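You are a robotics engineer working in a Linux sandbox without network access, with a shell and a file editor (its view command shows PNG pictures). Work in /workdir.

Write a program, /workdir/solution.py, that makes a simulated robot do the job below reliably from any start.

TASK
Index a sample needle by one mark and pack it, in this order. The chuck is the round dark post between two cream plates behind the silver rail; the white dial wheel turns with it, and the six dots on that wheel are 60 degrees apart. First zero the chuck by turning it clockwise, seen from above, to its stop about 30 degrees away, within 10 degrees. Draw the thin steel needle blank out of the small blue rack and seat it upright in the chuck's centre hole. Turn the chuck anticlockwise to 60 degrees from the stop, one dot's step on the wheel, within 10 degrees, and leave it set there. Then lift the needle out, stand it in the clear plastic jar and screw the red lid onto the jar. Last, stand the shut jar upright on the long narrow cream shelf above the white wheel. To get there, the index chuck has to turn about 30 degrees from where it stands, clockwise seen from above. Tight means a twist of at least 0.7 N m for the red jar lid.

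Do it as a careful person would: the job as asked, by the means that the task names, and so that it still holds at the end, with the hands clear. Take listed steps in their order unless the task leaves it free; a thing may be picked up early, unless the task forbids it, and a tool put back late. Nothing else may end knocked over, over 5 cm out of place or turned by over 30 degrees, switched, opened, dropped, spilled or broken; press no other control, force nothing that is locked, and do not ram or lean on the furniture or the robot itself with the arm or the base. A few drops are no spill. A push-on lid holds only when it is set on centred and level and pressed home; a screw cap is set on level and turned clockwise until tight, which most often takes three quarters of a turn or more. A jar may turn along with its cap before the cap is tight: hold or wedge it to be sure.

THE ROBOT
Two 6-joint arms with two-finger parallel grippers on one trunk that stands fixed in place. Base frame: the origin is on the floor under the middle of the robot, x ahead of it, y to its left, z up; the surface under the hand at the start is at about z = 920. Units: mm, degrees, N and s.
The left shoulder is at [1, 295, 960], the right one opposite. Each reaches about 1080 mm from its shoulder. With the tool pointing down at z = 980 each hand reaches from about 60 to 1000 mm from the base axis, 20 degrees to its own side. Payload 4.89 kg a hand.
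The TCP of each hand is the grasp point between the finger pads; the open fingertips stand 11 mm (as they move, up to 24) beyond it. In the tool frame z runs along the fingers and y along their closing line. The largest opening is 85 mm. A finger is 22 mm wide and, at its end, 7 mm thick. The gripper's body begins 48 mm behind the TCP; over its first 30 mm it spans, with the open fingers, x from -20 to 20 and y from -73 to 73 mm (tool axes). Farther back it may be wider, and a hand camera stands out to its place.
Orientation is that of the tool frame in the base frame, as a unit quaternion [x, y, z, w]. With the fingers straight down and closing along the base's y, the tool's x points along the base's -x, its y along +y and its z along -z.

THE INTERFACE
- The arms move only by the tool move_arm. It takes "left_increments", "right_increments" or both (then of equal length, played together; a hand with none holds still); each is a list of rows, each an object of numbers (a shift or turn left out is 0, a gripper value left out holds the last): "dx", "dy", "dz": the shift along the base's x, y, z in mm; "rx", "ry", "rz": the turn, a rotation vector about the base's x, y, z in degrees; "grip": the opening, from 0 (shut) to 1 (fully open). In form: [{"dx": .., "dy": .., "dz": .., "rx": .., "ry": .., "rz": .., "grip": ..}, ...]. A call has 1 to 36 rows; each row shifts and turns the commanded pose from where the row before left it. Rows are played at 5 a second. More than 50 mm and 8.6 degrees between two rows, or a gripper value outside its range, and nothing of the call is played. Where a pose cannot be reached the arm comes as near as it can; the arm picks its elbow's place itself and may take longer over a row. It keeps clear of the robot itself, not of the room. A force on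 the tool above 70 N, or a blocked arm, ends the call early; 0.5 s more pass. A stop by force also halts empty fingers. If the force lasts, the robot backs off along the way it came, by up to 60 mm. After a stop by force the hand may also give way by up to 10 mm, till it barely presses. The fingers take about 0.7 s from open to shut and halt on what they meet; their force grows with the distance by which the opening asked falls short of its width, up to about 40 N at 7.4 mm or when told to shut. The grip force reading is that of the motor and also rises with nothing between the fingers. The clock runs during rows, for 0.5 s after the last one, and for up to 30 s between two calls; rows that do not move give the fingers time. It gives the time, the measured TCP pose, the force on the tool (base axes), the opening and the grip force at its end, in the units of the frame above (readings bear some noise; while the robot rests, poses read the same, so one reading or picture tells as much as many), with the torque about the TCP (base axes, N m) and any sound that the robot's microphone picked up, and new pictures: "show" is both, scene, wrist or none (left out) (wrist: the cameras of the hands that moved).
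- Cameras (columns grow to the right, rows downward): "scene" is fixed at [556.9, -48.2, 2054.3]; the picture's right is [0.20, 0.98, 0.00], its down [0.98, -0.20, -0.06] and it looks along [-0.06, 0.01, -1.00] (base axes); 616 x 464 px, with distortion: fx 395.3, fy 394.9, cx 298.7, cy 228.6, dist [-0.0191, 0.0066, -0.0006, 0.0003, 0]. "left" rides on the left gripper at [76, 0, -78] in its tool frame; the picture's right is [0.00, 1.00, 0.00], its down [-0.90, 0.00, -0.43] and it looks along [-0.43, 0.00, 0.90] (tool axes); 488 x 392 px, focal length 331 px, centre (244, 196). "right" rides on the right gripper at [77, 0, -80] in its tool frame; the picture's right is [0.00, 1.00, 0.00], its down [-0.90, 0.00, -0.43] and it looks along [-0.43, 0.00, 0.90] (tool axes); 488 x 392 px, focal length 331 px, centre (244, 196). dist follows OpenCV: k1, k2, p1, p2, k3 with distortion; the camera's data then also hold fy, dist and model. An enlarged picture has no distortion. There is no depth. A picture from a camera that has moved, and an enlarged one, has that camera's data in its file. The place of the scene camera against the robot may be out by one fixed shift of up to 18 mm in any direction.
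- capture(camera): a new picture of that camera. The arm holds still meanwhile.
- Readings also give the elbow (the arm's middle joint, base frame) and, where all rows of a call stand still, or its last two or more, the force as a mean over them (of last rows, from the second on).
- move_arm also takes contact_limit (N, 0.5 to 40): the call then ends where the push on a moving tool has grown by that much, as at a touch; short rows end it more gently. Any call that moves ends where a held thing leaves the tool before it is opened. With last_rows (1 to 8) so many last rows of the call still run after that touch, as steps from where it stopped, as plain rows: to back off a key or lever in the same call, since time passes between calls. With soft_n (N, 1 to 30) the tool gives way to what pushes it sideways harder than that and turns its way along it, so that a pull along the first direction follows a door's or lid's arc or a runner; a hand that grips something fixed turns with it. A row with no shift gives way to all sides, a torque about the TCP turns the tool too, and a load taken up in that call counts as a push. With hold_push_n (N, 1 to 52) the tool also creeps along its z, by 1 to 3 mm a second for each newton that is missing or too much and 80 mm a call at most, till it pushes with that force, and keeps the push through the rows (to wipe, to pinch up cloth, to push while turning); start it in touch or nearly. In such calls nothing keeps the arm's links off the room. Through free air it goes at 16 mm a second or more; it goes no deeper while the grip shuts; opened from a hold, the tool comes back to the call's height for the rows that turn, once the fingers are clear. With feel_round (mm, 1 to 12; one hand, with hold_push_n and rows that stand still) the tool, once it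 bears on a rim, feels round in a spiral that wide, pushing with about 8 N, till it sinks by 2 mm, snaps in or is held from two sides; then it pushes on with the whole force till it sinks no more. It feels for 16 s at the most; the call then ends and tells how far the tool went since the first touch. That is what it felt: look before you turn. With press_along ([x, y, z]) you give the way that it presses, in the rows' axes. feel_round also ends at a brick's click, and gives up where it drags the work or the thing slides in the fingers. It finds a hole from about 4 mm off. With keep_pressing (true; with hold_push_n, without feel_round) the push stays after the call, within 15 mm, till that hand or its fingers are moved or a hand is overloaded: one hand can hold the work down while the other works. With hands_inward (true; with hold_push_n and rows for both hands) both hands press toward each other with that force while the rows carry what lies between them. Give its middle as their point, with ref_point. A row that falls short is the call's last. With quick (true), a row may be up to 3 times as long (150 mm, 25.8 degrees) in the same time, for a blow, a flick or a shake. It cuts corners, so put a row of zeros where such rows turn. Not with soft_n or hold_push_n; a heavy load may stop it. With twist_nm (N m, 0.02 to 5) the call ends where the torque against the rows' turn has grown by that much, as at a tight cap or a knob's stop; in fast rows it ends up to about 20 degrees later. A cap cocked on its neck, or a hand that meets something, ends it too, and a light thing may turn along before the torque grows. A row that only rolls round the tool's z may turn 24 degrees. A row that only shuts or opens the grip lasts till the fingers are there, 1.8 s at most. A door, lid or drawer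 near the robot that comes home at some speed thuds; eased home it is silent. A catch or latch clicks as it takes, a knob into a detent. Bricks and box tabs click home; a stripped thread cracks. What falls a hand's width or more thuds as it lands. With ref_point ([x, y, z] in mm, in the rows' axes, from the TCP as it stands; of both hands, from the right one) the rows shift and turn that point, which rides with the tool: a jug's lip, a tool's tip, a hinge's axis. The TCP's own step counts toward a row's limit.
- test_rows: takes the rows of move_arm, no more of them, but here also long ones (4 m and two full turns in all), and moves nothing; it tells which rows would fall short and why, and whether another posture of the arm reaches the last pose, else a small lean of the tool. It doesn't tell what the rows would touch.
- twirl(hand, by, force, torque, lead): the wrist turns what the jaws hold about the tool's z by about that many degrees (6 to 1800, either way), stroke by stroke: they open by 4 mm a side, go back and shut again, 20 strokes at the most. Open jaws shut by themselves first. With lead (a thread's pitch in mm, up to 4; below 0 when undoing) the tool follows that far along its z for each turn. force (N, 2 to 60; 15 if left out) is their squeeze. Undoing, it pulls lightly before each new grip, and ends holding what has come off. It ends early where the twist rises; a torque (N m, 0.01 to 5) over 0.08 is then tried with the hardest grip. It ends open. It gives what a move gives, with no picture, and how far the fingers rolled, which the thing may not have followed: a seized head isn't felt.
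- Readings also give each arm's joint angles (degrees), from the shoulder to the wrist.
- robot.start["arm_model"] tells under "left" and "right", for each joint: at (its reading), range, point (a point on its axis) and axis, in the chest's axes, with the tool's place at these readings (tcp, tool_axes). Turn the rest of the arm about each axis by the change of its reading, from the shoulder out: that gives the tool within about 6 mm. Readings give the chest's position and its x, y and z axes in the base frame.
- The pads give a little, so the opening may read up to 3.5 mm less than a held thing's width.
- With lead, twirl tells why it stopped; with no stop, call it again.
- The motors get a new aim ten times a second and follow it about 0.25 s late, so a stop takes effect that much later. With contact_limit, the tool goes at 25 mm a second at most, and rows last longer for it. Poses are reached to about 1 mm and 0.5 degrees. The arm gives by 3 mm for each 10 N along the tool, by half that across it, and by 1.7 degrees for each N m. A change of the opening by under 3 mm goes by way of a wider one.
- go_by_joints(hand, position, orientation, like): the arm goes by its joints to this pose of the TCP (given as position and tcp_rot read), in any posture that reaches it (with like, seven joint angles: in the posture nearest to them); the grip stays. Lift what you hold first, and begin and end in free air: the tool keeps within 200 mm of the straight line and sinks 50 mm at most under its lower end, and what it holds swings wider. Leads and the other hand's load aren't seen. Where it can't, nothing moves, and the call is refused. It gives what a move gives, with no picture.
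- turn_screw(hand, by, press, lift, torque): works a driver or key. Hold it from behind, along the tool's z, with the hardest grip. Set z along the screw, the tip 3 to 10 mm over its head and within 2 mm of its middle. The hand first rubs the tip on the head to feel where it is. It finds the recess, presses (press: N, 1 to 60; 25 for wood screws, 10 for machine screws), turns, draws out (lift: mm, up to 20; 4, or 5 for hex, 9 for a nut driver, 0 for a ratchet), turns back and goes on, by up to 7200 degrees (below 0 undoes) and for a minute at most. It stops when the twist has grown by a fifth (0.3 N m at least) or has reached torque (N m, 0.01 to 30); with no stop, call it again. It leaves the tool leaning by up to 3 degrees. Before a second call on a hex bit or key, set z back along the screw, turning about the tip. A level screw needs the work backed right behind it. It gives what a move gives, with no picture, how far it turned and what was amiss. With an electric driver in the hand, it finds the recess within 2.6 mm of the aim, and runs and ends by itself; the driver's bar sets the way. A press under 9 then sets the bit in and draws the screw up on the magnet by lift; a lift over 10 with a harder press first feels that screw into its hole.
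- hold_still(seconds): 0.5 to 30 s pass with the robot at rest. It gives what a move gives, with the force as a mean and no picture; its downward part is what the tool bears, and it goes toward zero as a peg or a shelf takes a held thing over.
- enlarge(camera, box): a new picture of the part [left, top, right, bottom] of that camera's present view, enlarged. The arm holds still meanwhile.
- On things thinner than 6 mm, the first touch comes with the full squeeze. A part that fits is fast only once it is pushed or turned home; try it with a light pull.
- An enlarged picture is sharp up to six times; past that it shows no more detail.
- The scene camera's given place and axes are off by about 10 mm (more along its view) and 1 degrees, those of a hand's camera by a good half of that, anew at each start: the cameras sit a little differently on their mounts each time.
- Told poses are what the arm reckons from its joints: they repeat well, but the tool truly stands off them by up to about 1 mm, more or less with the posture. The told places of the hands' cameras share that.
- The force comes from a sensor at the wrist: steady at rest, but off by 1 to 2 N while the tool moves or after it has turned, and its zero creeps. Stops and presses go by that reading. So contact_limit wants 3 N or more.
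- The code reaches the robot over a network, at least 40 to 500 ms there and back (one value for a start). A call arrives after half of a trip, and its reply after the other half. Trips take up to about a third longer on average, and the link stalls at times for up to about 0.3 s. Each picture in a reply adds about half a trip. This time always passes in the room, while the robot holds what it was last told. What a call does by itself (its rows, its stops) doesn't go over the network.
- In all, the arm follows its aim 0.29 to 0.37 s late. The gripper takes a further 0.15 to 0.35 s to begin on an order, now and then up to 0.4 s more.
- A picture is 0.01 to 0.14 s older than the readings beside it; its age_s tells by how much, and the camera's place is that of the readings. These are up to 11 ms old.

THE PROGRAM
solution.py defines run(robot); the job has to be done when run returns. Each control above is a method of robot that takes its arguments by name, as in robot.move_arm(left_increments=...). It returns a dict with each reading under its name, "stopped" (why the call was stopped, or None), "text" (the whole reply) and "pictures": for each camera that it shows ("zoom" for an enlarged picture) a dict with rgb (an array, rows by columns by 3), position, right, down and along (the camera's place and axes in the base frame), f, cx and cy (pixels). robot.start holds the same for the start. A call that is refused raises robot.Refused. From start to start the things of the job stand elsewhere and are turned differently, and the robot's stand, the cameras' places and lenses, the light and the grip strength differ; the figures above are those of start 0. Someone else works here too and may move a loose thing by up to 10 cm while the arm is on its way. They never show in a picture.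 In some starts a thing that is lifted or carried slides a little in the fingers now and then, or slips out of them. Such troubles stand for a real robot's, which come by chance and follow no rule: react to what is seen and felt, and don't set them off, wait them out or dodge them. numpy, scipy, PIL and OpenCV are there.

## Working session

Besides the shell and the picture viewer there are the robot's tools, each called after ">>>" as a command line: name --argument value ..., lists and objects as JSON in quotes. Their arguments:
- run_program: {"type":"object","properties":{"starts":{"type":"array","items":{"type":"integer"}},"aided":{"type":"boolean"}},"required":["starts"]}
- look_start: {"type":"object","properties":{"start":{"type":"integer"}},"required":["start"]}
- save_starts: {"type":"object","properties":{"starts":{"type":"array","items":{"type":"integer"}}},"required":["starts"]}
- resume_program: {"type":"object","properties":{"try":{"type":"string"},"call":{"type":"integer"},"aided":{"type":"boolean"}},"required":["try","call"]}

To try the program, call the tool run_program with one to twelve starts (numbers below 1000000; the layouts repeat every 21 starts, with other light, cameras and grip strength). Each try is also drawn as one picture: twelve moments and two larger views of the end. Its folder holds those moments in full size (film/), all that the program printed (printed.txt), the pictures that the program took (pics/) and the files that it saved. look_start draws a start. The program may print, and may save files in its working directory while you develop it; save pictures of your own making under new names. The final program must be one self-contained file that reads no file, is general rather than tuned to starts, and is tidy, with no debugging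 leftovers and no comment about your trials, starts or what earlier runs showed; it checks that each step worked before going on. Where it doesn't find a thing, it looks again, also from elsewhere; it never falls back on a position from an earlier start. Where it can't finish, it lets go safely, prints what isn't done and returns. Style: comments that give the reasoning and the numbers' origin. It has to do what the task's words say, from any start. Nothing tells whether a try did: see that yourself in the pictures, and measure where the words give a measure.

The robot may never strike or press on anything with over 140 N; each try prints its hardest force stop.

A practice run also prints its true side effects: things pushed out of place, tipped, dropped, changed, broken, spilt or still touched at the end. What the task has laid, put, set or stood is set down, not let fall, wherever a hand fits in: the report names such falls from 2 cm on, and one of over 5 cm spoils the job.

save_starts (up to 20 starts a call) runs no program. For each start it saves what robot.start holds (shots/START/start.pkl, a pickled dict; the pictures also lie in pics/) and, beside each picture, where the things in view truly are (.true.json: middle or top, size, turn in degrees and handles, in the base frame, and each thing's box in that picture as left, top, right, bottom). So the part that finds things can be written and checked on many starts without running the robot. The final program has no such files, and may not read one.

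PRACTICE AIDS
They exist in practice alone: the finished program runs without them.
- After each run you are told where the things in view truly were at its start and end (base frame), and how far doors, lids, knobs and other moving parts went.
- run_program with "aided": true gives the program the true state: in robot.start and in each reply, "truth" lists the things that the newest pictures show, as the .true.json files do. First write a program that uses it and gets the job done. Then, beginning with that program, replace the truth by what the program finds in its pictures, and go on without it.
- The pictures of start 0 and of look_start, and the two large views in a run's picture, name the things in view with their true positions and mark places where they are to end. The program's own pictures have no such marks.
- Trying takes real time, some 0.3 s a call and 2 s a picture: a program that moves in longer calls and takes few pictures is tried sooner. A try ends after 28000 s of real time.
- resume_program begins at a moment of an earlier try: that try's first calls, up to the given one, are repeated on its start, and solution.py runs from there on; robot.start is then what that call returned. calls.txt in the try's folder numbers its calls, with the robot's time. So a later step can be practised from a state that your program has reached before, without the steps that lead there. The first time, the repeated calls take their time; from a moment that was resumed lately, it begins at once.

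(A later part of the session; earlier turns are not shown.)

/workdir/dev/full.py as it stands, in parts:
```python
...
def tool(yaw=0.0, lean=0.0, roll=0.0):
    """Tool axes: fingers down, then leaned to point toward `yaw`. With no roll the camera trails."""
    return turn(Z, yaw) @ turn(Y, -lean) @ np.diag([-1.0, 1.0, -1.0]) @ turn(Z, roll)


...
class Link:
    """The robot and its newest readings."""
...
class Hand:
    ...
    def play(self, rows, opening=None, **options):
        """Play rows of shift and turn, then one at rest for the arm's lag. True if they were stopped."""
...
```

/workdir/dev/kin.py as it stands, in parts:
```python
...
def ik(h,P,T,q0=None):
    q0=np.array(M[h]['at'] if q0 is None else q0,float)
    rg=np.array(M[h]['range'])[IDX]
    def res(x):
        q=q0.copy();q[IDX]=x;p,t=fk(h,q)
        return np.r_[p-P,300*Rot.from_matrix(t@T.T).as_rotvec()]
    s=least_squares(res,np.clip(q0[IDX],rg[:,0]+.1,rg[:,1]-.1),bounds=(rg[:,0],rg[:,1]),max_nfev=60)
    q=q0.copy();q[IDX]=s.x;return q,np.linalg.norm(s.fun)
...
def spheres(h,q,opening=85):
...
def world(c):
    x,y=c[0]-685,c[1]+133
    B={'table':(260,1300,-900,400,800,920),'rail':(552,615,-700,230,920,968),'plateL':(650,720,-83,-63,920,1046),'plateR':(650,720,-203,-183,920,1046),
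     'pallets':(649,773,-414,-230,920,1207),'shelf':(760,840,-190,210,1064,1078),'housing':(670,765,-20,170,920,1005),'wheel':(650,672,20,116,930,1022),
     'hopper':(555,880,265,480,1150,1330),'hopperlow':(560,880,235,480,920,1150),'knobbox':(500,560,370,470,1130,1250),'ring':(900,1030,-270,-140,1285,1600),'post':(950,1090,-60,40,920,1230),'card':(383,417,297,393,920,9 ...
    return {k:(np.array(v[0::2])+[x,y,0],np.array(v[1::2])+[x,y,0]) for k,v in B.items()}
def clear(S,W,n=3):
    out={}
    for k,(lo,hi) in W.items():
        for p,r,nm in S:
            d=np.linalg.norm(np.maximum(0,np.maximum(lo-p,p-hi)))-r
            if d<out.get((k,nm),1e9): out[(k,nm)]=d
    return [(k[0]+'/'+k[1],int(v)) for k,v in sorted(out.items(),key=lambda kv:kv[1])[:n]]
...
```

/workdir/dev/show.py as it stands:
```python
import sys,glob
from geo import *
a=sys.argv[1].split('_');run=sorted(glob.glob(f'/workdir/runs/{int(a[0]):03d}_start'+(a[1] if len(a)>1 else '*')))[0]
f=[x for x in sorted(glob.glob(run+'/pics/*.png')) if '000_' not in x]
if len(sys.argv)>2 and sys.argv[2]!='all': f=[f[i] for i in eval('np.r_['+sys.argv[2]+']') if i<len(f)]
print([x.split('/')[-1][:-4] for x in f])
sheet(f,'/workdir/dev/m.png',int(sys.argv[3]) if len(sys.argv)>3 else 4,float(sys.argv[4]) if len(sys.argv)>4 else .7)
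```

>>> run_program --starts '[0,7]' --aided true

```text
start 0: the program ran to its end; ended at 302 s after 160 calls; force stops 0; side effects: none; picture: runs/009_start0/film.png
truly, at the start (base frame, mm): index chuck middle [685.0, -183.0, 1006.0], turned to 30.0 degrees (shut 0.0, open 240.0); needle blank middle [366.0, 167.0, 986.0], turned -90.0 degrees; index chuck bore top [685.0, -183.0, 1000.0], turned -60.0 degrees; needle jar middle [459.0, 0.0, 994.0], turned 25.0 degrees; narrow feed shelf top [800.0, -40.0, 1078.0], turned -90.0 degrees; blue needle rack middle [400.0, 169.0, 942.0], turned 0.0 degrees; banded card pack middle [402.0, 295.0, 957.0], turned -90.0 degrees; red jar lid middle [380.0, -200.0, 927.0], turned -90.0 degrees; card holder middle [400.0, 295.0, 950.0], turned -90.0 degrees; needle pallet middle [711.0, -372.0, 1196.0], turned -90.0 degrees; white index wheel middle [654.0, 18.0, 975.0], turned to 30.0 degrees (shut 0.0, open 240.0); needle pallet middle [710.0, -371.0, 1176.0], turned -91.0 degrees; needle pallet middle [711.0, -373.0, 1155.0], turned -90.0 degrees
truly, at the end (base frame, mm): index chuck middle [685.0, -183.0, 1006.0], turned to 60.4 degrees (shut 0.0, open 240.0); needle blank middle [787.0, -27.0, 1141.0], turned 14.0 degrees; index chuck bore top [685.0, -183.0, 1000.0], turned -30.0 degrees; needle jar middle [797.0, -31.0, 1152.0], turned 10.0 degrees; banded card pack middle [402.0, 295.0, 957.0], turned -90.0 degrees; card holder middle [400.0, 295.0, 950.0], turned -90.0 degrees; blue needle rack middle [400.0, 169.0, 942.0], turned 0.0 degrees; red jar lid middle [797.0, -31.0, 1222.0], turned 167.0 degrees; white index wheel middle [654.0, 18.0, 975.0], turned to 60.4 degrees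 (shut 0.0, open 240.0)
truly, parts that move: index chuck turns from 0 (shut) to 240 (open) degrees: 30 at the start, 0.2 to 60.4 on the way, 60.4 at the end; white index wheel turns from 0 (shut) to 240 (open) degrees: 30 at the start, 0.2 to 60.4 on the way, 60.4 at the end

start 7: the program ran to its end; ended at 48 s after 25 calls; force stops 0; side effects: none; picture: runs/009_start7/film.png
truly, at the start (base frame, mm): index chuck middle [685.0, -133.0, 1006.0], turned to 30.0 degrees (shut 0.0, open 240.0); needle blank middle [366.0, 125.0, 986.0], turned -90.0 degrees; index chuck bore top [685.0, -133.0, 1000.0], turned -60.0 degrees; needle jar middle [488.0, -180.0, 994.0], turned -124.0 degrees; narrow feed shelf top [800.0, 10.0, 1078.0], turned -90.0 degrees; blue needle rack middle [400.0, 127.0, 942.0], turned 0.0 degrees; red jar lid middle [380.0, -150.0, 927.0], turned -90.0 degrees; banded card pack middle [402.0, 345.0, 957.0], turned -90.0 degrees; white index wheel middle [654.0, 68.0, 975.0], turned to 30.0 degrees (shut 0.0, open 240.0); needle pallet middle [711.0, -322.0, 1196.0], turned -90.0 degrees; card holder middle [400.0, 345.0, 950.0], turned -90.0 degrees; needle pallet middle [710.0, -321.0, 1176.0], turned -91.0 degrees; needle pallet middle [711.0, -323.0, 1155.0], turned -90.0 degrees; needle pallet middle [710.0, -322.0, 1135.0], turned -90.0 degrees
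truly, at the end (base frame, mm): index chuck middle [685.0, -133.0, 1006.0], turned to 0.7 degrees (shut 0.0, open 240.0); needle blank middle [366.0, 125.0, 986.0], turned -90.0 degrees; index chuck bore top [685.0, -133.0, 1000.0], turned -89.0 degrees; needle jar middle [488.0, -180.0, 994.0], turned -124.0 degrees; narrow feed shelf top [800.0, 10.0, 1078.0], turned -90.0 degrees; white index wheel middle [654.0, 68.0, 975.0], turned to 0.7 degrees (shut 0.0, open 240.0); needle pallet middle [710.0, -321.0, 1176.0], turned -91.0 degrees; needle pallet middle [711.0, -322.0, 1196.0], turned -90.0 degrees; needle pallet middle [711.0, -323.0, 1155.0], turned -90.0 degrees; needle pallet middle [710.0, -322.0, 1135.0], turned -90.0 degrees; needle pallet middle [711.0, -321.0, 1114.0], turned -91.0 degrees; needle pallet middle [710.0, -323.0, 1094.0], turned -90.0 degrees; needle pallet middle [711.0, -322.0, 1073.0], turned -90.0 degrees; needle pallet middle [710.0, -321.0, 1053.0], turned -91.0 degrees; needle pallet middle [711.0, -323.0, 1033.0], turned -90.0 degrees; needle pallet middle [710.0, -322.0, 1012.0], turned -90.0 degrees
truly, parts that move: index chuck turns from 0 (shut) to 240 (open) degrees: 30 at the start, 0.7 to 30.3 on the way, 0.7 at the end; white index wheel turns from 0 (shut) to 240 (open) degrees: 30 at the start, 0.7 to 30.3 on the way, 0.7 at the end
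Stopped: the right hand can't reach [ 685.  -67. 1230.]. Not done: seating the needle in the chuck; indexing the chuck; standing the needle in the jar; screwing the lid on; standing the jar on the shelf
```

```bash
cd /workdir; cut -c1-190 runs/009_start0/log.txt | sed 's/ F\[[^]]*\] Mz [-0-9.]* / /; s/stopped in row/STOP/; s/the force on the tool changed by as much as was asked//' | grep -v "capture\|enlarge\|hover_over\|search\|release\|read_chuck r"; tail -4 runs/009_start7/log.txt
```

```text
1 2.5s park_left l [ 456.8 289.7 1358.3] o85.0 j6 2  
      TRUE index chuck [685.0, -183.0, 1006.0] None 30.0 None
      TRUE needle blank [366.0, 167.0, 986.0] 3 None -90.0
      TRUE needle jar [459.0, 0.0, 994.0] 0 None 25.0
      TRUE red jar lid [380.0, -200.0, 927.0] 0 None -90.0
      TRUE blue needle rack [400.0, 169.0, 942.0] 0 None 0.0
2 5.5s park_left l [ 401.9 572.5 1199.1] o85.0 j6 0  
3 8.3s find_machine r [ 590. -50.3 1279.6] o85.0 j6 25  
    find_shelf ([ 800. -43.9 1078. ] -1.00) [0.6s]
    find_plate_pairs ([ 688.8 -181. 1039. ] [1141.8 335.1 1039. ] [ 653.1 -46.4 1039. ]) 
    find_bore [ 691. -182.2 1039. ] 
6 11.9s find_machine>calibrate r [ 691. -152.6 1208.7] o68.2 j6 -22  
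    find_bore [ 690. -182.2 1039. ] 
    fit_mount ([-0.8 -0.2 -0.3 0. -0.1 0. ] [ 690.3 -183.3 1039. ] 0.01) 
8 16.8s find_machine>calibrate r [ 690.9 -108.2 1169.2] o68.2 j6 119  
    find_bore [ 682.3 -187.5 1039. ] 
    fit_mount ([ 4.5 -1.9 -7.8 0.1 -0.4 -0.4] [ 685.8 -183.1 1039. ] 0.15) 
10 19.0s find_machine>calibrate r [ 685.9 -173.1 1134.7] o68.2 j6 101  
    find_bore [ 686. -182.9 1039. ] 
    fit_mount ([ 4.2 -1.8 -8.3 0.1 -0.4 -0.4] [ 685.8 -183.1 1039.1] 0.15) 
12 23.1s find_machine>calibrate r [ 686.6 -175.8 1148.8] o68.2 j6 10  
    find_bore [ 685.5 -183.3 1039.1] 
    fit_mount ([ 4. -1.5 -8.9 0.2 -0.3 -0.4] [ 685.7 -183.3 1038.8] 0.13) 
    fit_mount ([ 4. -1.5 -8.9 0.2 -0.3 -0.4] [ 685.7 -183.3 1038.8] 0.13) 
    find_shelf ([ 797.3 -32.2 1078. ] 0.00) [0.5s]
    find_rail [ 596.7 -183.3 965. ] 
   = read_chuck 60.00
17 29.6s zero_chuck>stroke r [ 676.7 -165.2 1068.7] o68.2 j6 81  
18 32.0s zero_chuck>stroke r [ 681.2 -177.3 1049.3] o68.2 j6 79  
19 34.6s stroke>grip r [ 681.2 -177.4 1048.3] o58.1 j6 79  
20 38.9s stroke>twist r [ 684.9 -175.8 1048.3] o58.1 j6 114 STOP 19 (right hand): the torque grew by the amount asked {'heard': 'click'}
      TRUE index chuck [685.0, -183.0, 1006.0] None 1.2 None
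      TRUE index chuck [685.0, -183.0, 1006.0] None 0.2 None
22 42.2s zero_chuck>stroke r [ 684.4 -162.5 1069.7] o68.9 j6 114  
   = read_chuck 30.00
    find_rack [399.8 165.5 -0.4] 
    find_rack [399.9 167. 0.1] 
    find_open_jar [460.1 -0.9 920. ] 
31 55.3s take_needle_from_rack>sight_needle r [ 399.8 167.4 1110.3] o24.5 j6 4  
    trace_needle ([365.9 166. 969. ] [ 368.5 164.8 1033. ] 0.67) 
    trace_needle ([388.6 166.4 969. ] [ 382.1 172.2 1033. ] 0.07) 
    trace_needle ([411.5 167.6 969. ] [ 408.9 171. 1033. ] 0.07) 
    trace_needle ([435.2 168.4 969. ] [ 433.3 171.7 1033. ] 0.04) 
33 59.0s take_needle_from_rack>sight_needle r [ 399. 166.8 1110.4] o24.5 j6 93  
    trace_needle ([366.3 167.7 969. ] [ 367.7 168.2 1033. ] 0.47) 
    trace_needle ([389.2 167.9 969. ] [ 390.9 169.2 1033. ] 0.05) 
    trace_needle ([412.8 168. 969. ] [ 408.6 163.3 1033. ] 0.06) 
    trace_needle ([436.2 167.6 969. ] [ 440.8 174.8 1033. ] 0.04) 
   = sight_needle ([366.5 167.1 965. ] [ 0. -0. 1.])
35 61.0s take_needle_from_rack>draw_needle r [ 371.1 164.8 1075.9] o24.5 j6 94  
    trace_needle ([366.3 166.7 969. ] [ 368.6 165.1 1032.9] 0.47) 
37 63.4s take_needle_from_rack>draw_needle r [ 370.1 164.8 1059.2] o24.5 j6 94  
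38 65.4s draw_needle>grip r [ 370.1 164.8 1059.2] o3.1 j6 94  
39 68.4s take_needle_from_rack>draw_needle r [ 371.8 164. 1103.5] o3.1 j6 94  
      TRUE needle blank [368.0, 167.0, 1030.0] 3 None -90.0
40 70.3s seat_needle>sight_tip r [ 371.7 163.7 1230.5] o3.1 j6 94  
      TRUE needle blank [368.0, 167.0, 1157.0] 3 None -90.0
41 73.7s seat_needle>sight_tip r [ 543.6 -183.8 1230.3] o3.1 j6 12  
      TRUE needle blank [542.0, -183.0, 1157.0] 1 None -46.0
    trace_needle ([ 543.5 -183.4 1186.5] [ 543.4 -183.4 1112. ] 0.48) 
    find_tip [244.4 151.5] 
   = sight_tip ([ 80.1 3.8 -87.1] [-142.7 -7.5 397.4])
43 76.0s seat_needle r [ 685.7 -182.5 1229.6] o3.1 j6 10  
      TRUE needle blank [685.0, -182.0, 1156.0] 1 None -46.0
44 77.6s seat_needle r [ 685.2 -183.6 1190.4] o3.1 j6 9  
      TRUE needle blank [685.0, -183.0, 1117.0] 0 None -45.0
    find_bore [ 685.6 -183.4 1039. ] 
46 79.2s seat_needle>settle r [ 686.1 -183.8 1190.2] o3.1 j6 9  
      TRUE needle blank [686.0, -184.0, 1117.0] 0 None -45.0
47 80.5s seat_needle>settle r [ 685.3 -182.6 1190.4] o3.1 j6 9  
      TRUE needle blank [685.0, -182.0, 1117.0] 0 None -45.0
48 81.7s seat_needle>settle r [ 686. -184. 1190.1] o3.1 j6 9  
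      TRUE needle blank [686.0, -184.0, 1117.0] 0 None -45.0
49 89.0s seat_needle>feel r [ 685.8 -183.5 1132.3] o3.1 j6 9 STOP 33 (right hand):  
      TRUE needle blank [686.0, -183.0, 1059.0] 0 None -45.0
      TRUE needle blank [684.0, -185.0, 1059.0] 2 None -45.0
51 92.6s seat_needle r [ 685.8 -183.4 1177. ] o24.1 j6 9  
    trace_needle ([ 685.6 -184.9 1043. ] [ 685.5 -186.3 1107. ] 0.36) 
53 94.2s index_chuck r [ 685.7 -183.4 1205.2] o24.1 j6 9  
54 98.0s index_chuck r [ 691.3 -96.6 1175.8] o68.2 j6 123  
   = read_chuck 30.00
57 101.8s index_chuck>stroke r [ 686.3 -163.2 1068.9] o68.2 j6 119  
58 104.2s index_chuck>stroke r [ 686.9 -174.9 1048.5] o68.2 j6 118  
59 106.7s stroke>grip r [ 685.5 -174.5 1048.8] o57.7 j6 118  
      TRUE index chuck [685.0, -183.0, 1006.0] None 0.4 None
60 110.9s stroke>twist r [ 681.3 -175.5 1048.8] o57.7 j6 84  
      TRUE index chuck [685.0, -183.0, 1006.0] None 30.4 None
      TRUE needle blank [685.0, -185.0, 1059.0] 2 None -15.0
62 114.7s index_chuck>stroke r [ 676.5 -165. 1069.1] o68.2 j6 86  
   = read_chuck 60.00
65 119.0s index_chuck>stroke r [ 687.3 -162.9 1069. ] o68.2 j6 118  
66 121.4s index_chuck>stroke r [ 685.4 -176.3 1048.2] o68.2 j6 118  
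67 123.9s stroke>grip r [ 685.1 -176.3 1048.2] o58.1 j6 118  
      TRUE index chuck [685.0, -183.0, 1006.0] None 30.5 None
68 128.1s stroke>twist r [ 681.6 -176.9 1048. ] o58.1 j6 84  
      TRUE index chuck [685.0, -183.0, 1006.0] None 60.4 None
      TRUE needle blank [686.0, -185.0, 1059.0] 2 None 15.0
70 131.8s index_chuck>stroke r [ 676.2 -165.1 1069.2] o68.9 j6 85  
   = read_chuck 91.00
73 135.4s stand_needle_in_jar>take_needle_from_chuck r [ 690.5 -118.1 1205.5] o68.9 j6 122  
74 137.5s take_needle_from_chuck>sight_needle r [ 685. -182.8 1184. ] o24.1 j6 104  
    trace_needle ([ 686.3 -183.4 1043. ] [ 688. -183.6 1107. ] 0.48) 
76 141.0s take_needle_from_chuck>sight_needle r [ 686.4 -183.1 1183.8] o24.1 j6 24  
    trace_needle ([ 685.3 -184.5 1043. ] [ 685. -185.6 1107. ] 0.44) 
   = sight_needle ([ 686.1 -184.8 1039. ] [ 0. -0. 1.])
78 143.0s take_needle_from_chuck>draw_needle r [ 688.5 -188. 1149.2] o24.1 j6 23  
    trace_needle ([ 686.2 -184.9 1043. ] [ 687.9 -186.5 1107. ] 0.36) 
80 145.3s take_needle_from_chuck>draw_needle r [ 689.1 -188. 1131.5] o24.1 j6 23  
81 147.4s draw_needle>grip r [ 689. -187.9 1131.5] o3.1 j6 23  
82 150.4s take_needle_from_chuck>draw_needle r [ 689.9 -188.9 1178.1] o3.1 j6 23  
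      TRUE needle blank [687.0, -186.0, 1105.0] 2 None 16.0
      TRUE needle blank [687.0, -186.0, 1157.0] 2 None 16.0
      TRUE needle blank [368.0, 0.0, 1239.0] 0 None 31.0
    find_open_jar [459.5 -1.6 920. ] 
      TRUE needle blank [459.0, -1.0, 1157.0] 1 None 30.0
      TRUE needle blank [459.0, -2.0, 1157.0] 1 None 30.0
    find_open_jar [460.3 -1. 920. ] 
88 159.5s stand_needle_in_jar r [ 459.7 -1.4 1185.7] o3.1 j6 33  
      TRUE needle blank [459.0, -1.0, 1113.0] 1 None 30.0
    find_open_jar [460.3 -0.5 920. ] 
90 162.1s stand_needle_in_jar r [ 460.4 -0.4 1116.6] o3.1 j6 33  
      TRUE needle blank [459.0, 0.0, 1044.0] 1 None 30.0
      TRUE needle blank [459.0, 0.0, 1044.0] 0 None 30.0
    find_open_jar [460.6 -0.2 920. ] 
92 163.6s stand_needle_in_jar>settle r [ 460.4 -0.4 1116.5] o3.1 j6 33  
93 164.8s stand_needle_in_jar>settle r [ 460.6 0.6 1116.6] o3.1 j6 33  
      TRUE needle blank [459.0, 1.0, 1044.0] 0 None 30.0
94 166.1s stand_needle_in_jar>settle r [ 461.4 -0.5 1116.8] o3.1 j6 33  
      TRUE needle blank [460.0, 0.0, 1044.0] 0 None 30.0
95 172.5s stand_needle_in_jar>feel r [ 461.1 -0.5 1062.6] o3.1 j6 33  
      TRUE needle blank [460.0, 0.0, 990.0] 0 None 30.0
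      TRUE needle blank [450.0, 0.0, 983.0] 11 None 34.0
      TRUE needle jar [461.0, 0.0, 994.0] 0 None 27.0
97 177.8s stand_needle_in_jar r [ 460.6 -0.7 1138. ] o6.6 j6 33  
    find_open_jar [462.6 -0.3 920. ] 
    find_open_jar [462.4 -1. 920. ] 
    find_lid [ 379.7 -201.2 920. ] 
    find_lid [ 380.3 -201.5 920. ] 
106 188.1s shut_jar>take_lid r [ 381.3 -202. 1169.7] o72.1 j6 -9  
    find_lid [ 380.3 -201.3 920. ] 
108 190.7s shut_jar>take_lid r [ 379.2 -201.2 984.8] o72.1 j6 -9  
    find_lid [ 379.5 -200.1 920. ] 
110 193.6s shut_jar>take_lid r [ 379.8 -200.4 944.9] o72.1 j6 -8  
111 196.2s take_lid>grip r [ 379.8 -200.5 945. ] o50.8 j6 -8  
      TRUE red jar lid [380.0, -200.0, 928.0] 0 None -90.0
112 198.7s shut_jar>take_lid r [ 379.1 -200.1 1169.4] o50.8 j6 -8  
      TRUE red jar lid [380.0, -200.0, 1152.0] 0 None -90.0
113 201.1s shut_jar>hold_jar r [ 512.3 -1.5 1170.2] o50.8 j6 30  
      TRUE red jar lid [513.0, -2.0, 1153.0] 0 None -113.0
      TRUE red jar lid [513.0, -1.0, 1153.0] 0 None -113.0
    find_open_jar [462.6 -0.6 920. ] 
115 205.4s shut_jar>hold_jar l [ 394.5 56.3 1171.4] o85.0 j6 -2  
      TRUE red jar lid [513.0, -2.0, 1153.0] 0 None -113.0
116 207.4s shut_jar>hold_jar l [ 410. 45.1 1024.9] o85.0 j6 -2  
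      TRUE red jar lid [513.0, -1.0, 1153.0] 0 None -113.0
      TRUE red jar lid [513.0, -2.0, 1153.0] 0 None -113.0
    find_open_jar [462.6 -0.7 920. ] 
118 210.0s shut_jar>hold_jar l [ 455.3 5.5 1017. ] o85.0 j6 -2  
      TRUE red jar lid [513.0, -1.0, 1153.0] 0 None -113.0
119 212.0s hold_jar>grip l [ 455.2 5.6 1017.1] o59.1 j6 -2  
      TRUE needle jar [461.0, -1.0, 994.0] 0 None 27.0
120 218.0s wind_wrist>twist r [ 512.7 -1.3 1170.4] o50.8 j6 -165  
121 219.6s shut_jar r [ 414. -13.8 1143.3] o50.8 j6 -161  
      TRUE needle blank [450.0, 0.0, 983.0] 12 None 34.0
      TRUE red jar lid [414.0, -14.0, 1126.0] 0 None 82.0
    find_open_jar [459.9 -2.5 920. ] 
123 221.4s shut_jar r [ 460. -2.5 1137.4] o50.8 j6 -162  
      TRUE red jar lid [460.0, -2.0, 1120.0] 0 None 82.0
124 223.0s shut_jar r [ 460.2 -2.2 1106.1] o50.8 j6 -162  
      TRUE red jar lid [460.0, -2.0, 1089.0] 0 None 82.0
125 224.2s shut_jar>settle r [ 459.9 -2.9 1104.1] o50.8 j6 -162  
      TRUE red jar lid [460.0, -3.0, 1087.0] 0 None 82.0
126 225.4s shut_jar>settle r [ 459.9 -3. 1105. ] o50.8 j6 -162  
      TRUE red jar lid [460.0, -3.0, 1088.0] 0 None 82.0
127 226.6s shut_jar>settle r [ 460. -2.1 1105.1] o50.8 j6 -162  
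      TRUE red jar lid [460.0, -2.0, 1088.0] 0 None 82.0
128 230.1s shut_jar>feel r [ 460.2 -1.5 1084.4] o50.8 j6 -162 STOP 14 (right hand):  
      TRUE red jar lid [460.0, -1.0, 1067.0] 0 None 82.0
129 237.3s screw_down>twist r [ 459.9 -1.4 1082.1] o50.8 j6 18  
      TRUE red jar lid [460.0, -1.0, 1065.0] 0 None -97.0
130 245.4s screw_down>twist r [ 460.1 -1.9 1081.3] o50.8 j6 85  
      TRUE needle blank [450.0, -1.0, 983.0] 12 None 33.0
      TRUE red jar lid [461.0, -2.0, 1064.0] 0 None -165.0
131 247.3s screw_down>twist r [ 460. -2. 1081.4] o50.8 j6 92 STOP 5 (right hand): the torque grew by the amount asked 
      TRUE needle jar [461.0, -2.0, 994.0] 0 None 27.0
      TRUE red jar lid [460.0, -2.0, 1064.0] 0 None -172.0
132 248.5s tighten>twist r [ 460. -1.9 1081.3] o50.8 j6 93  
133 249.8s tighten>twist r [ 459.8 -2. 1081.3] o50.8 j6 94  
      TRUE needle jar [460.0, -2.0, 994.0] 0 None 25.0
134 251.0s tighten>twist r [ 459.7 -1.7 1081.3] o50.8 j6 95  
135 252.2s tighten>twist r [ 459.6 -2. 1081.3] o50.8 j6 96  
136 253.4s tighten>twist r [ 459.6 -2.1 1081.3] o50.8 j6 97  
137 254.7s tighten>twist r [ 459.9 -1.9 1081.3] o50.8 j6 98  
138 255.8s tighten>twist r [ 459.7 -2. 1081.2] o50.8 j6 99  
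      TRUE needle jar [461.0, -2.0, 994.0] 0 None 26.0
140 259.3s shut_jar>tighten r [ 459.6 -1.8 1126. ] o60.5 j6 99  
   = tighten 0.95
141 260.9s shut_jar>free_left r [ 459.6 -2. 1229.9] o60.5 j6 99  
142 263.7s wind_wrist>twist r [ 459.7 -1.8 1229.9] o60.5 j6 33  
      TRUE needle jar [461.0, -1.0, 994.0] 0 None 26.0
      TRUE red jar lid [461.0, -1.0, 1064.0] 0 None -176.0
144 267.6s shut_jar>free_left l [ 403.4 51.8 1025.4] o85.0 j6 -3  
145 269.6s shut_jar>free_left l [ 403.3 51.5 1169.9] o85.0 j6 -3  
146 273.6s shut_jar>free_left l [ 402.4 572. 1198.2] o85.0 j6 0  
    find_shut_jar [461.3 -1.9 920. ] 
149 277.5s shelve_jar r [ 413.4 -15.6 1150.1] o85.0 j6 19  
150 279.1s shelve_jar r [ 413.2 -15.6 1079.6] o85.0 j6 19  
152 281.5s shelve_jar r [ 461.3 -2.4 1029.3] o85.0 j6 17  
153 284.1s shelve_jar>grip r [ 461.1 -2.4 1029.6] o58.8 j6 17  
      TRUE needle blank [451.0, -2.0, 983.0] 12 None 30.0
      TRUE needle jar [461.0, -2.0, 994.0] 0 None 26.0
      TRUE red jar lid [461.0, -2.0, 1064.0] 0 None -176.0
154 286.7s shelve_jar r [ 461.6 -2.2 1208.4] o58.8 j6 17  
      TRUE needle blank [451.0, -1.0, 1162.0] 12 None 31.0
      TRUE needle jar [462.0, -2.0, 1173.0] 0 None 26.0
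      TRUE red jar lid [462.0, -2.0, 1243.0] 0 None -176.0
155 290.5s shelve_jar r [ 797.4 -30.7 1208.5] o58.8 j6 17  
      TRUE needle blank [788.0, -27.0, 1162.0] 12 None 14.0
      TRUE needle jar [797.0, -30.0, 1173.0] 0 None 10.0
      TRUE red jar lid [798.0, -30.0, 1243.0] 0 None 167.0
156 294.1s shelve_jar>feel r [ 797.3 -30.7 1187.8] o58.8 j6 17 STOP 14 (right hand):  
      TRUE needle blank [788.0, -27.0, 1141.0] 12 None 14.0
      TRUE needle jar [797.0, -31.0, 1152.0] 0 None 10.0
      TRUE red jar lid [798.0, -31.0, 1222.0] 0 None 167.0
      TRUE needle blank [787.0, -27.0, 1141.0] 12 None 14.0
      TRUE red jar lid [797.0, -31.0, 1222.0] 0 None 167.0
158 298.3s shelve_jar r [ 719.4 -30.3 1265.4] o85.0 j6 19  
160 301.8s shelve_jar r [ 369.2 0.2 1310.5] o85.0 j6 39  
real 502
   = read_chuck 31.00
25 48.0s take_needle_from_rack>hover_over r [ 684.7 -67.8 1180.8] F[-1.7 0.1 -1.8] Mz 0.1 o68.3 j6 122  {'right hand out of reach, approached as far as the arm can': 'row 2 (row 2: joint 3 at its end (1 is at the shoulder); short by 19.0 mm and 0.0 degrees)'}
!!! TROUBLE the right hand can't reach [ 685.  -67. 1230.]
real 70
```

View /workdir/runs/009_start0/film.png

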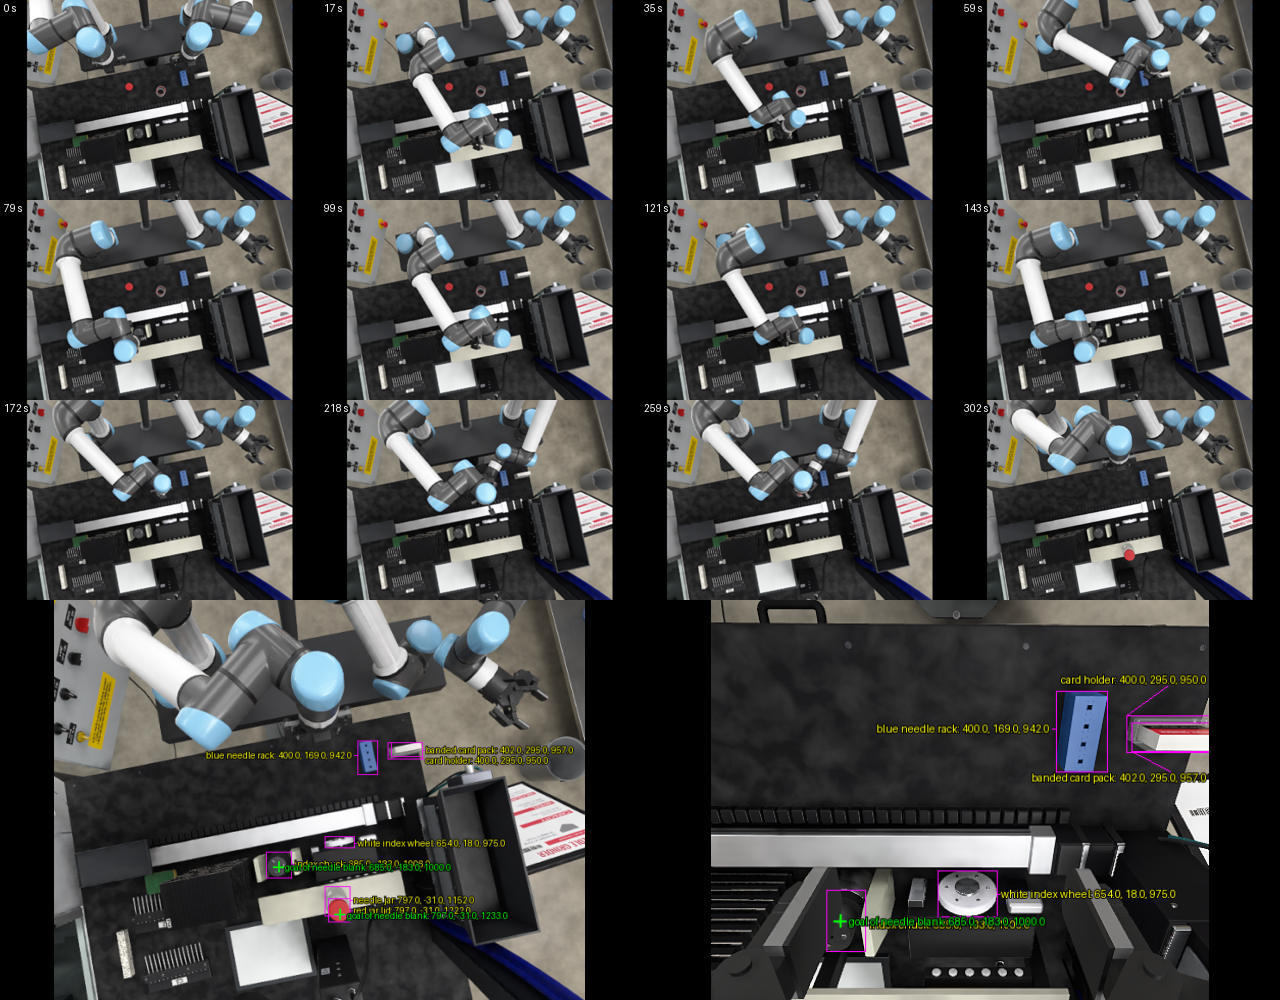

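```bash
cd /workdir/dev && cat > x1.py <<'E'

def run(robot):
    np.set_printoptions(precision=2, suppress=True, linewidth=250)
    h=Hand(Link(robot),'right');p0=h.position;R0=h.axes
    t=np.array([600,-150,1230.]);h.play([np.r_[(t-p0)/10,0,0,0]]*10);c=t.copy()
    for d,n in [(-10,2)]*6+[(-2,1)]*6+[(-.5,1)]*6+[(2,1),(-2,1)]*3:
        h.play([[0,0,d/n]]*n);c[2]+=d
        print(d,h.position-c,(h.axes-R0)[:2,2]*133)
E
cat full.py x1.py > ../solution.py
cat > k5.py <<'E'
from kin import *
np.set_printoptions(precision=0,suppress=True,linewidth=200)
def cp(C,yaw,back):
    R=tool(yaw,32);return C-[0,0,10]-R@[4,0,20+back],R
for c in [(685,-133),(735,-183),(735,-133),(635,-83),(685,-83)]:
    W=world(c);C=np.array([*c,1039.]);print(c)
    P={'cal35':(C+[0,30,170],tool(35,0)),'cal90l':(C+[0,75,130],tool(-90,30)),'cal90':(C+[0,10,95],tool(-90,0)),'cal0':(C+[0,8,110],tool(0,0)),'r60':cp(C,-60,110),'r94':cp(C,-94,110),'r94b':cp(C,-94,150),'r94c':cp(C,-94,80),'g94':cp(C,-94,0),'trav':(C+[0,0,191],tool(0)),'s95':(C+[0,0,145],tool(-95)),'s15':(C+[0,0,145],tool(-15)),'d15':(C+[0,0,93],tool(-15)),'shelf':(C+[115,143,170],tool(0,45))}
    for k,(p,R) in P.items():
        q,e=ik('right',p,R,[20,30,0,60,90,100,60]);print('  ',k,round(q[3]),round(e),clear(spheres('right',q,68),W,1)[0],end=';')
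    print()
E
python3 k5.py
```

```text
(685, -133)
   cal35 41 0 ('pallets/finger', 72);   cal90l 10 0 ('shelf/finger', 77);   cal90 59 0 ('pallets/box', 48);   cal0 56 0 ('pallets/finger', 39);   r60 62 0 ('plateL/finger', 73);   r94 16 0 ('shelf/finger', 51);   r94b 2 17 ('shelf/finger', 78);   r94c 32 0 ('shelf/finger', 34);   g94 54 0 ('shelf/finger', 7);   trav 39 0 ('pallets/finger', 56);   s95 50 0 ('pallets/box', 58);   s15 50 0 ('pallets/finger', 31);   d15 60 0 ('pallets/finger', 29);   shelf 57 0 ('pallets/w1', 85);
(735, -183)
   cal35 32 0 ('pallets/finger', 72);   cal90l 2 3 ('shelf/finger', 76);   cal90 52 0 ('pallets/box', 48);   cal0 49 0 ('pallets/finger', 39);   r60 61 0 ('plateL/finger', 73);   r94 2 0 ('shelf/finger', 51);   r94b 2 22 ('shelf/finger', 78);   r94c 26 0 ('shelf/finger', 34);   g94 50 0 ('shelf/finger', 7);   trav 29 0 ('pallets/finger', 56);   s95 42 0 ('pallets/box', 58);   s15 42 0 ('pallets/finger', 31);   d15 53 0 ('pallets/finger', 29);   shelf 53 0 ('pallets/w1', 87);
(735, -133)
   cal35 22 0 ('pallets/finger', 72);   cal90l 2 23 ('shelf/finger', 76);   cal90 46 0 ('pallets/box', 48);   cal0 44 0 ('pallets/finger', 39);   r60 53 0 ('plateL/finger', 73);   r94 2 20 ('shelf/finger', 52);   r94b 2 42 ('shelf/finger', 78);   r94c 2 3 ('shelf/finger', 35);   g94 41 0 ('shelf/finger', 7);   trav 20 0 ('pallets/finger', 56);   s95 36 0 ('pallets/box', 58);   s15 36 0 ('pallets/finger', 31);   d15 48 0 ('pallets/finger', 29);   shelf 45 0 ('pallets/w1', 85);
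(635, -83)
   cal35 46 0 ('pallets/finger', 72);   cal90l 12 0 ('shelf/finger', 77);   cal90 63 0 ('pallets/box', 48);   cal0 61 0 ('pallets/finger', 39);   r60 62 0 ('plateL/finger', 73);   r94 19 0 ('shelf/finger', 51);   r94b 2 16 ('shelf/finger', 77);   r94c 34 0 ('shelf/finger', 34);   g94 56 0 ('shelf/finger', 7);   trav 46 0 ('pallets/finger', 56);   s95 56 0 ('pallets/box', 58);   s15 56 0 ('pallets/finger', 31);   d15 65 0 ('pallets/finger', 29);   shelf 59 0 ('pallets/w1', 85);
(685, -83)
   cal35 32 0 ('pallets/finger', 72);   cal90l 2 20 ('shelf/finger', 75);   cal90 53 0 ('pallets/box', 48);   cal0 50 0 ('pallets/finger', 39);   r60 53 0 ('plateL/finger', 73);   r94 2 16 ('shelf/finger', 51);   r94b 2 40 ('shelf/finger', 76);   r94c 8 0 ('shelf/finger', 34);   g94 44 0 ('shelf/finger', 7);   trav 31 0 ('pallets/finger', 56);   s95 44 0 ('pallets/box', 58);   s15 44 0 ('pallets/finger', 31);   d15 54 0 ('pallets/finger', 29);   shelf 48 0 ('pallets/w1', 85);
```

>>> run_program --starts '[7]' --aided true

```text
start 7: the program ran to its end; ended at 36 s after 25 calls; force stops 0; side effects: none; picture: runs/010_start7/film.png
truly, at the start (base frame, mm): index chuck middle [685.0, -133.0, 1006.0], turned to 30.0 degrees (shut 0.0, open 240.0); needle blank middle [366.0, 125.0, 986.0], turned -90.0 degrees; index chuck bore top [685.0, -133.0, 1000.0], turned -60.0 degrees; needle jar middle [488.0, -180.0, 994.0], turned -124.0 degrees; narrow feed shelf top [800.0, 10.0, 1078.0], turned -90.0 degrees; blue needle rack middle [400.0, 127.0, 942.0], turned 0.0 degrees; red jar lid middle [380.0, -150.0, 927.0], turned -90.0 degrees; banded card pack middle [402.0, 345.0, 957.0], turned -90.0 degrees; white index wheel middle [654.0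, 68.0, 975.0], turned to 30.0 degrees (shut 0.0, open 240.0); needle pallet middle [711.0, -322.0, 1196.0], turned -90.0 degrees; card holder middle [400.0, 345.0, 950.0], turned -90.0 degrees; needle pallet middle [710.0, -321.0, 1176.0], turned -91.0 degrees; needle pallet middle [711.0, -323.0, 1155.0], turned -90.0 degrees; needle pallet middle [710.0, -322.0, 1135.0], turned -90.0 degrees
truly, at the end (base frame, mm): index chuck middle [685.0, -133.0, 1006.0], turned to 30.0 degrees (shut 0.0, open 240.0); needle blank middle [366.0, 125.0, 986.0], turned -90.0 degrees; index chuck bore top [685.0, -133.0, 1000.0], turned -60.0 degrees; needle jar middle [488.0, -180.0, 994.0], turned -124.0 degrees; narrow feed shelf top [800.0, 10.0, 1078.0], turned -90.0 degrees; needle pallet middle [710.0, -321.0, 1176.0], turned -91.0 degrees; needle pallet middle [710.0, -322.0, 1135.0], turned -90.0 degrees; needle pallet middle [711.0, -323.0, 1155.0], turned -90.0 degrees; needle pallet middle [711.0, -321.0, 1114.0], turned -91.0 degrees; needle pallet middle [711.0, -322.0, 1196.0], turned -90.0 degrees; needle pallet middle [710.0, -323.0, 1094.0], turned -90.0 degrees; needle pallet middle [711.0, -322.0, 1073.0], turned -90.0 degrees; needle pallet middle [710.0, -321.0, 1053.0], turned -91.0 degrees; needle pallet middle [711.0, -323.0, 1033.0], turned -90.0 degrees; needle pallet middle [710.0, -322.0, 1012.0], turned -90.0 degrees; needle pallet middle [711.0, -321.0, 992.0], turned -91.0 degrees
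truly, parts that move: index chuck turns from 0 (shut) to 240 (open) degrees: 30 at the start, 30 to 30 on the way, 30 at the end; white index wheel turns from 0 (shut) to 240 (open) degrees: 30 at the start, 30 to 30 on the way, 30 at the end
-10 [0.1 0.8 0.1] [0. 0.]
-10 [ 0.1  0.5 -0.2] [0. 0.]
-10 [-0.2  0.5  0.6] [0. 0.]
-10 [-0.2  0.5  0.4] [0. 0.]
-10 [-0.2  0.4  0.3] [0. 0.]
-10 [0.  0.6 0. ] [0. 0.]
-2 [0.1 0.6 0.3] [0. 0.]
-2 [0.  0.5 0.2] [0. 0.]
-2 [0.1 0.4 0. ] [0. 0.]
-2 [0.2 0.4 0.4] [0. 0.]
-2 [0.1 0.5 0.1] [0. 0.]
-2 [0.2 0.5 0.2] [0. 0.]
-0.5 [ 0.   0.6 -0.2] [0. 0.]
-0.5 [0.  0.6 0.3] [0. 0.]
-0.5 [ 0.1  0.4 -0.3] [0. 0.]
-0.5 [0.1 0.4 0.2] [0. 0.]
-0.5 [ 0.1  0.6 -0.1] [0. 0.]
-0.5 [0.  0.6 0.4] [0. 0.]
2 [0.1 0.4 0.4] [0. 0.]
-2 [0.2 0.4 0.2] [0. 0.]
2 [-0.1  0.5  0.3] [0. 0.]
-2 [0.1 0.4 0.3] [0. 0.]
2 [0.  0.5 0.4] [0. 0.]
-2 [0.1 0.7 0.3] [0. 0.]
```

```bash
cd /workdir && grep "tighten\|screw_down" runs/009_start0/log.txt | cut -c1-120; cat runs/009_start0/pics/045_zoom.json | head -c 600; cd dev; python3 show.py 9_0 all 8 0.5
```

```text
129 237.3s screw_down>twist r [ 459.9 -1.4 1082.1] F[-0.4 2.2 7.4] Mz 0.09 o50.8 j6 18  
130 245.4s screw_down>twist r [ 460.1 -1.9 1081.3] F[0.4 3.8 7.9] Mz 0.37 o50.8 j6 85  
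131 247.3s screw_down>twist r [ 460. -2. 1081.4] F[0.5 3.1 1.8] Mz -0.08 o50.8 j6 92 stopped in row 5 (right hand): the 
132 248.5s tighten>twist r [ 460. -1.9 1081.3] F[0.5 2.1 2. ] Mz 0.15 o50.8 j6 93  
133 249.8s tighten>twist r [ 459.8 -2. 1081.3] F[0.3 1.6 1.6] Mz 0.52 o50.8 j6 94  
134 251.0s tighten>twist r [ 459.7 -1.7 1081.3] F[0.4 1.5 2. ] Mz 0.82 o50.8 j6 95  
135 252.2s tighten>twist r [ 459.6 -2. 1081.3] F[0.7 1.9 2. ] Mz 0.85 o50.8 j6 96  
136 253.4s tighten>twist r [ 459.6 -2.1 1081.3] F[0.6 2. 1.6] Mz 0.89 o50.8 j6 97  
137 254.7s tighten>twist r [ 459.9 -1.9 1081.3] F[-0.4 1.3 1.9] Mz 0.94 o50.8 j6 98  
138 255.8s tighten>twist r [ 459.7 -2. 1081.2] F[0. 1.4 1.7] Mz 0.98 o50.8 j6 99  
139 257.7s tighten>release r [ 460. -1.9 1081.3] F[0.5 2.8 1.8] Mz 0.04 o60.5 j6 99  
140 259.3s shut_jar>tighten r [ 459.6 -1.8 1126. ] F[0.7 3. 2.1] Mz 0.03 o60.5 j6 99  
   = tighten 0.95
['005_right', '006_zoom', '009_zoom', '011_zoom', '014_zoom', '017_zoom', '018_right', '020_zoom', '031_zoom', '035_right', '038_right', '039_right', '041_zoom', '044_zoom', '046_zoom', '054_zoom', '057_zoom', '066_zoom', '072_zoom', '082_zoom', '092_zoom', '096_zoom', '098_zoom', '101_zoom', '108_right', '110_right', '112_zoom', '115_zoom', '123_zoom', '126_right', '129_right', '131_right', '133_zoom', '135_zoom', '141_zoom', '145_zoom', '151_zoom', '181_right', '184_right', '193_right']cat: runs/009_start0/pics/045_zoom.json: No such file or directory
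```

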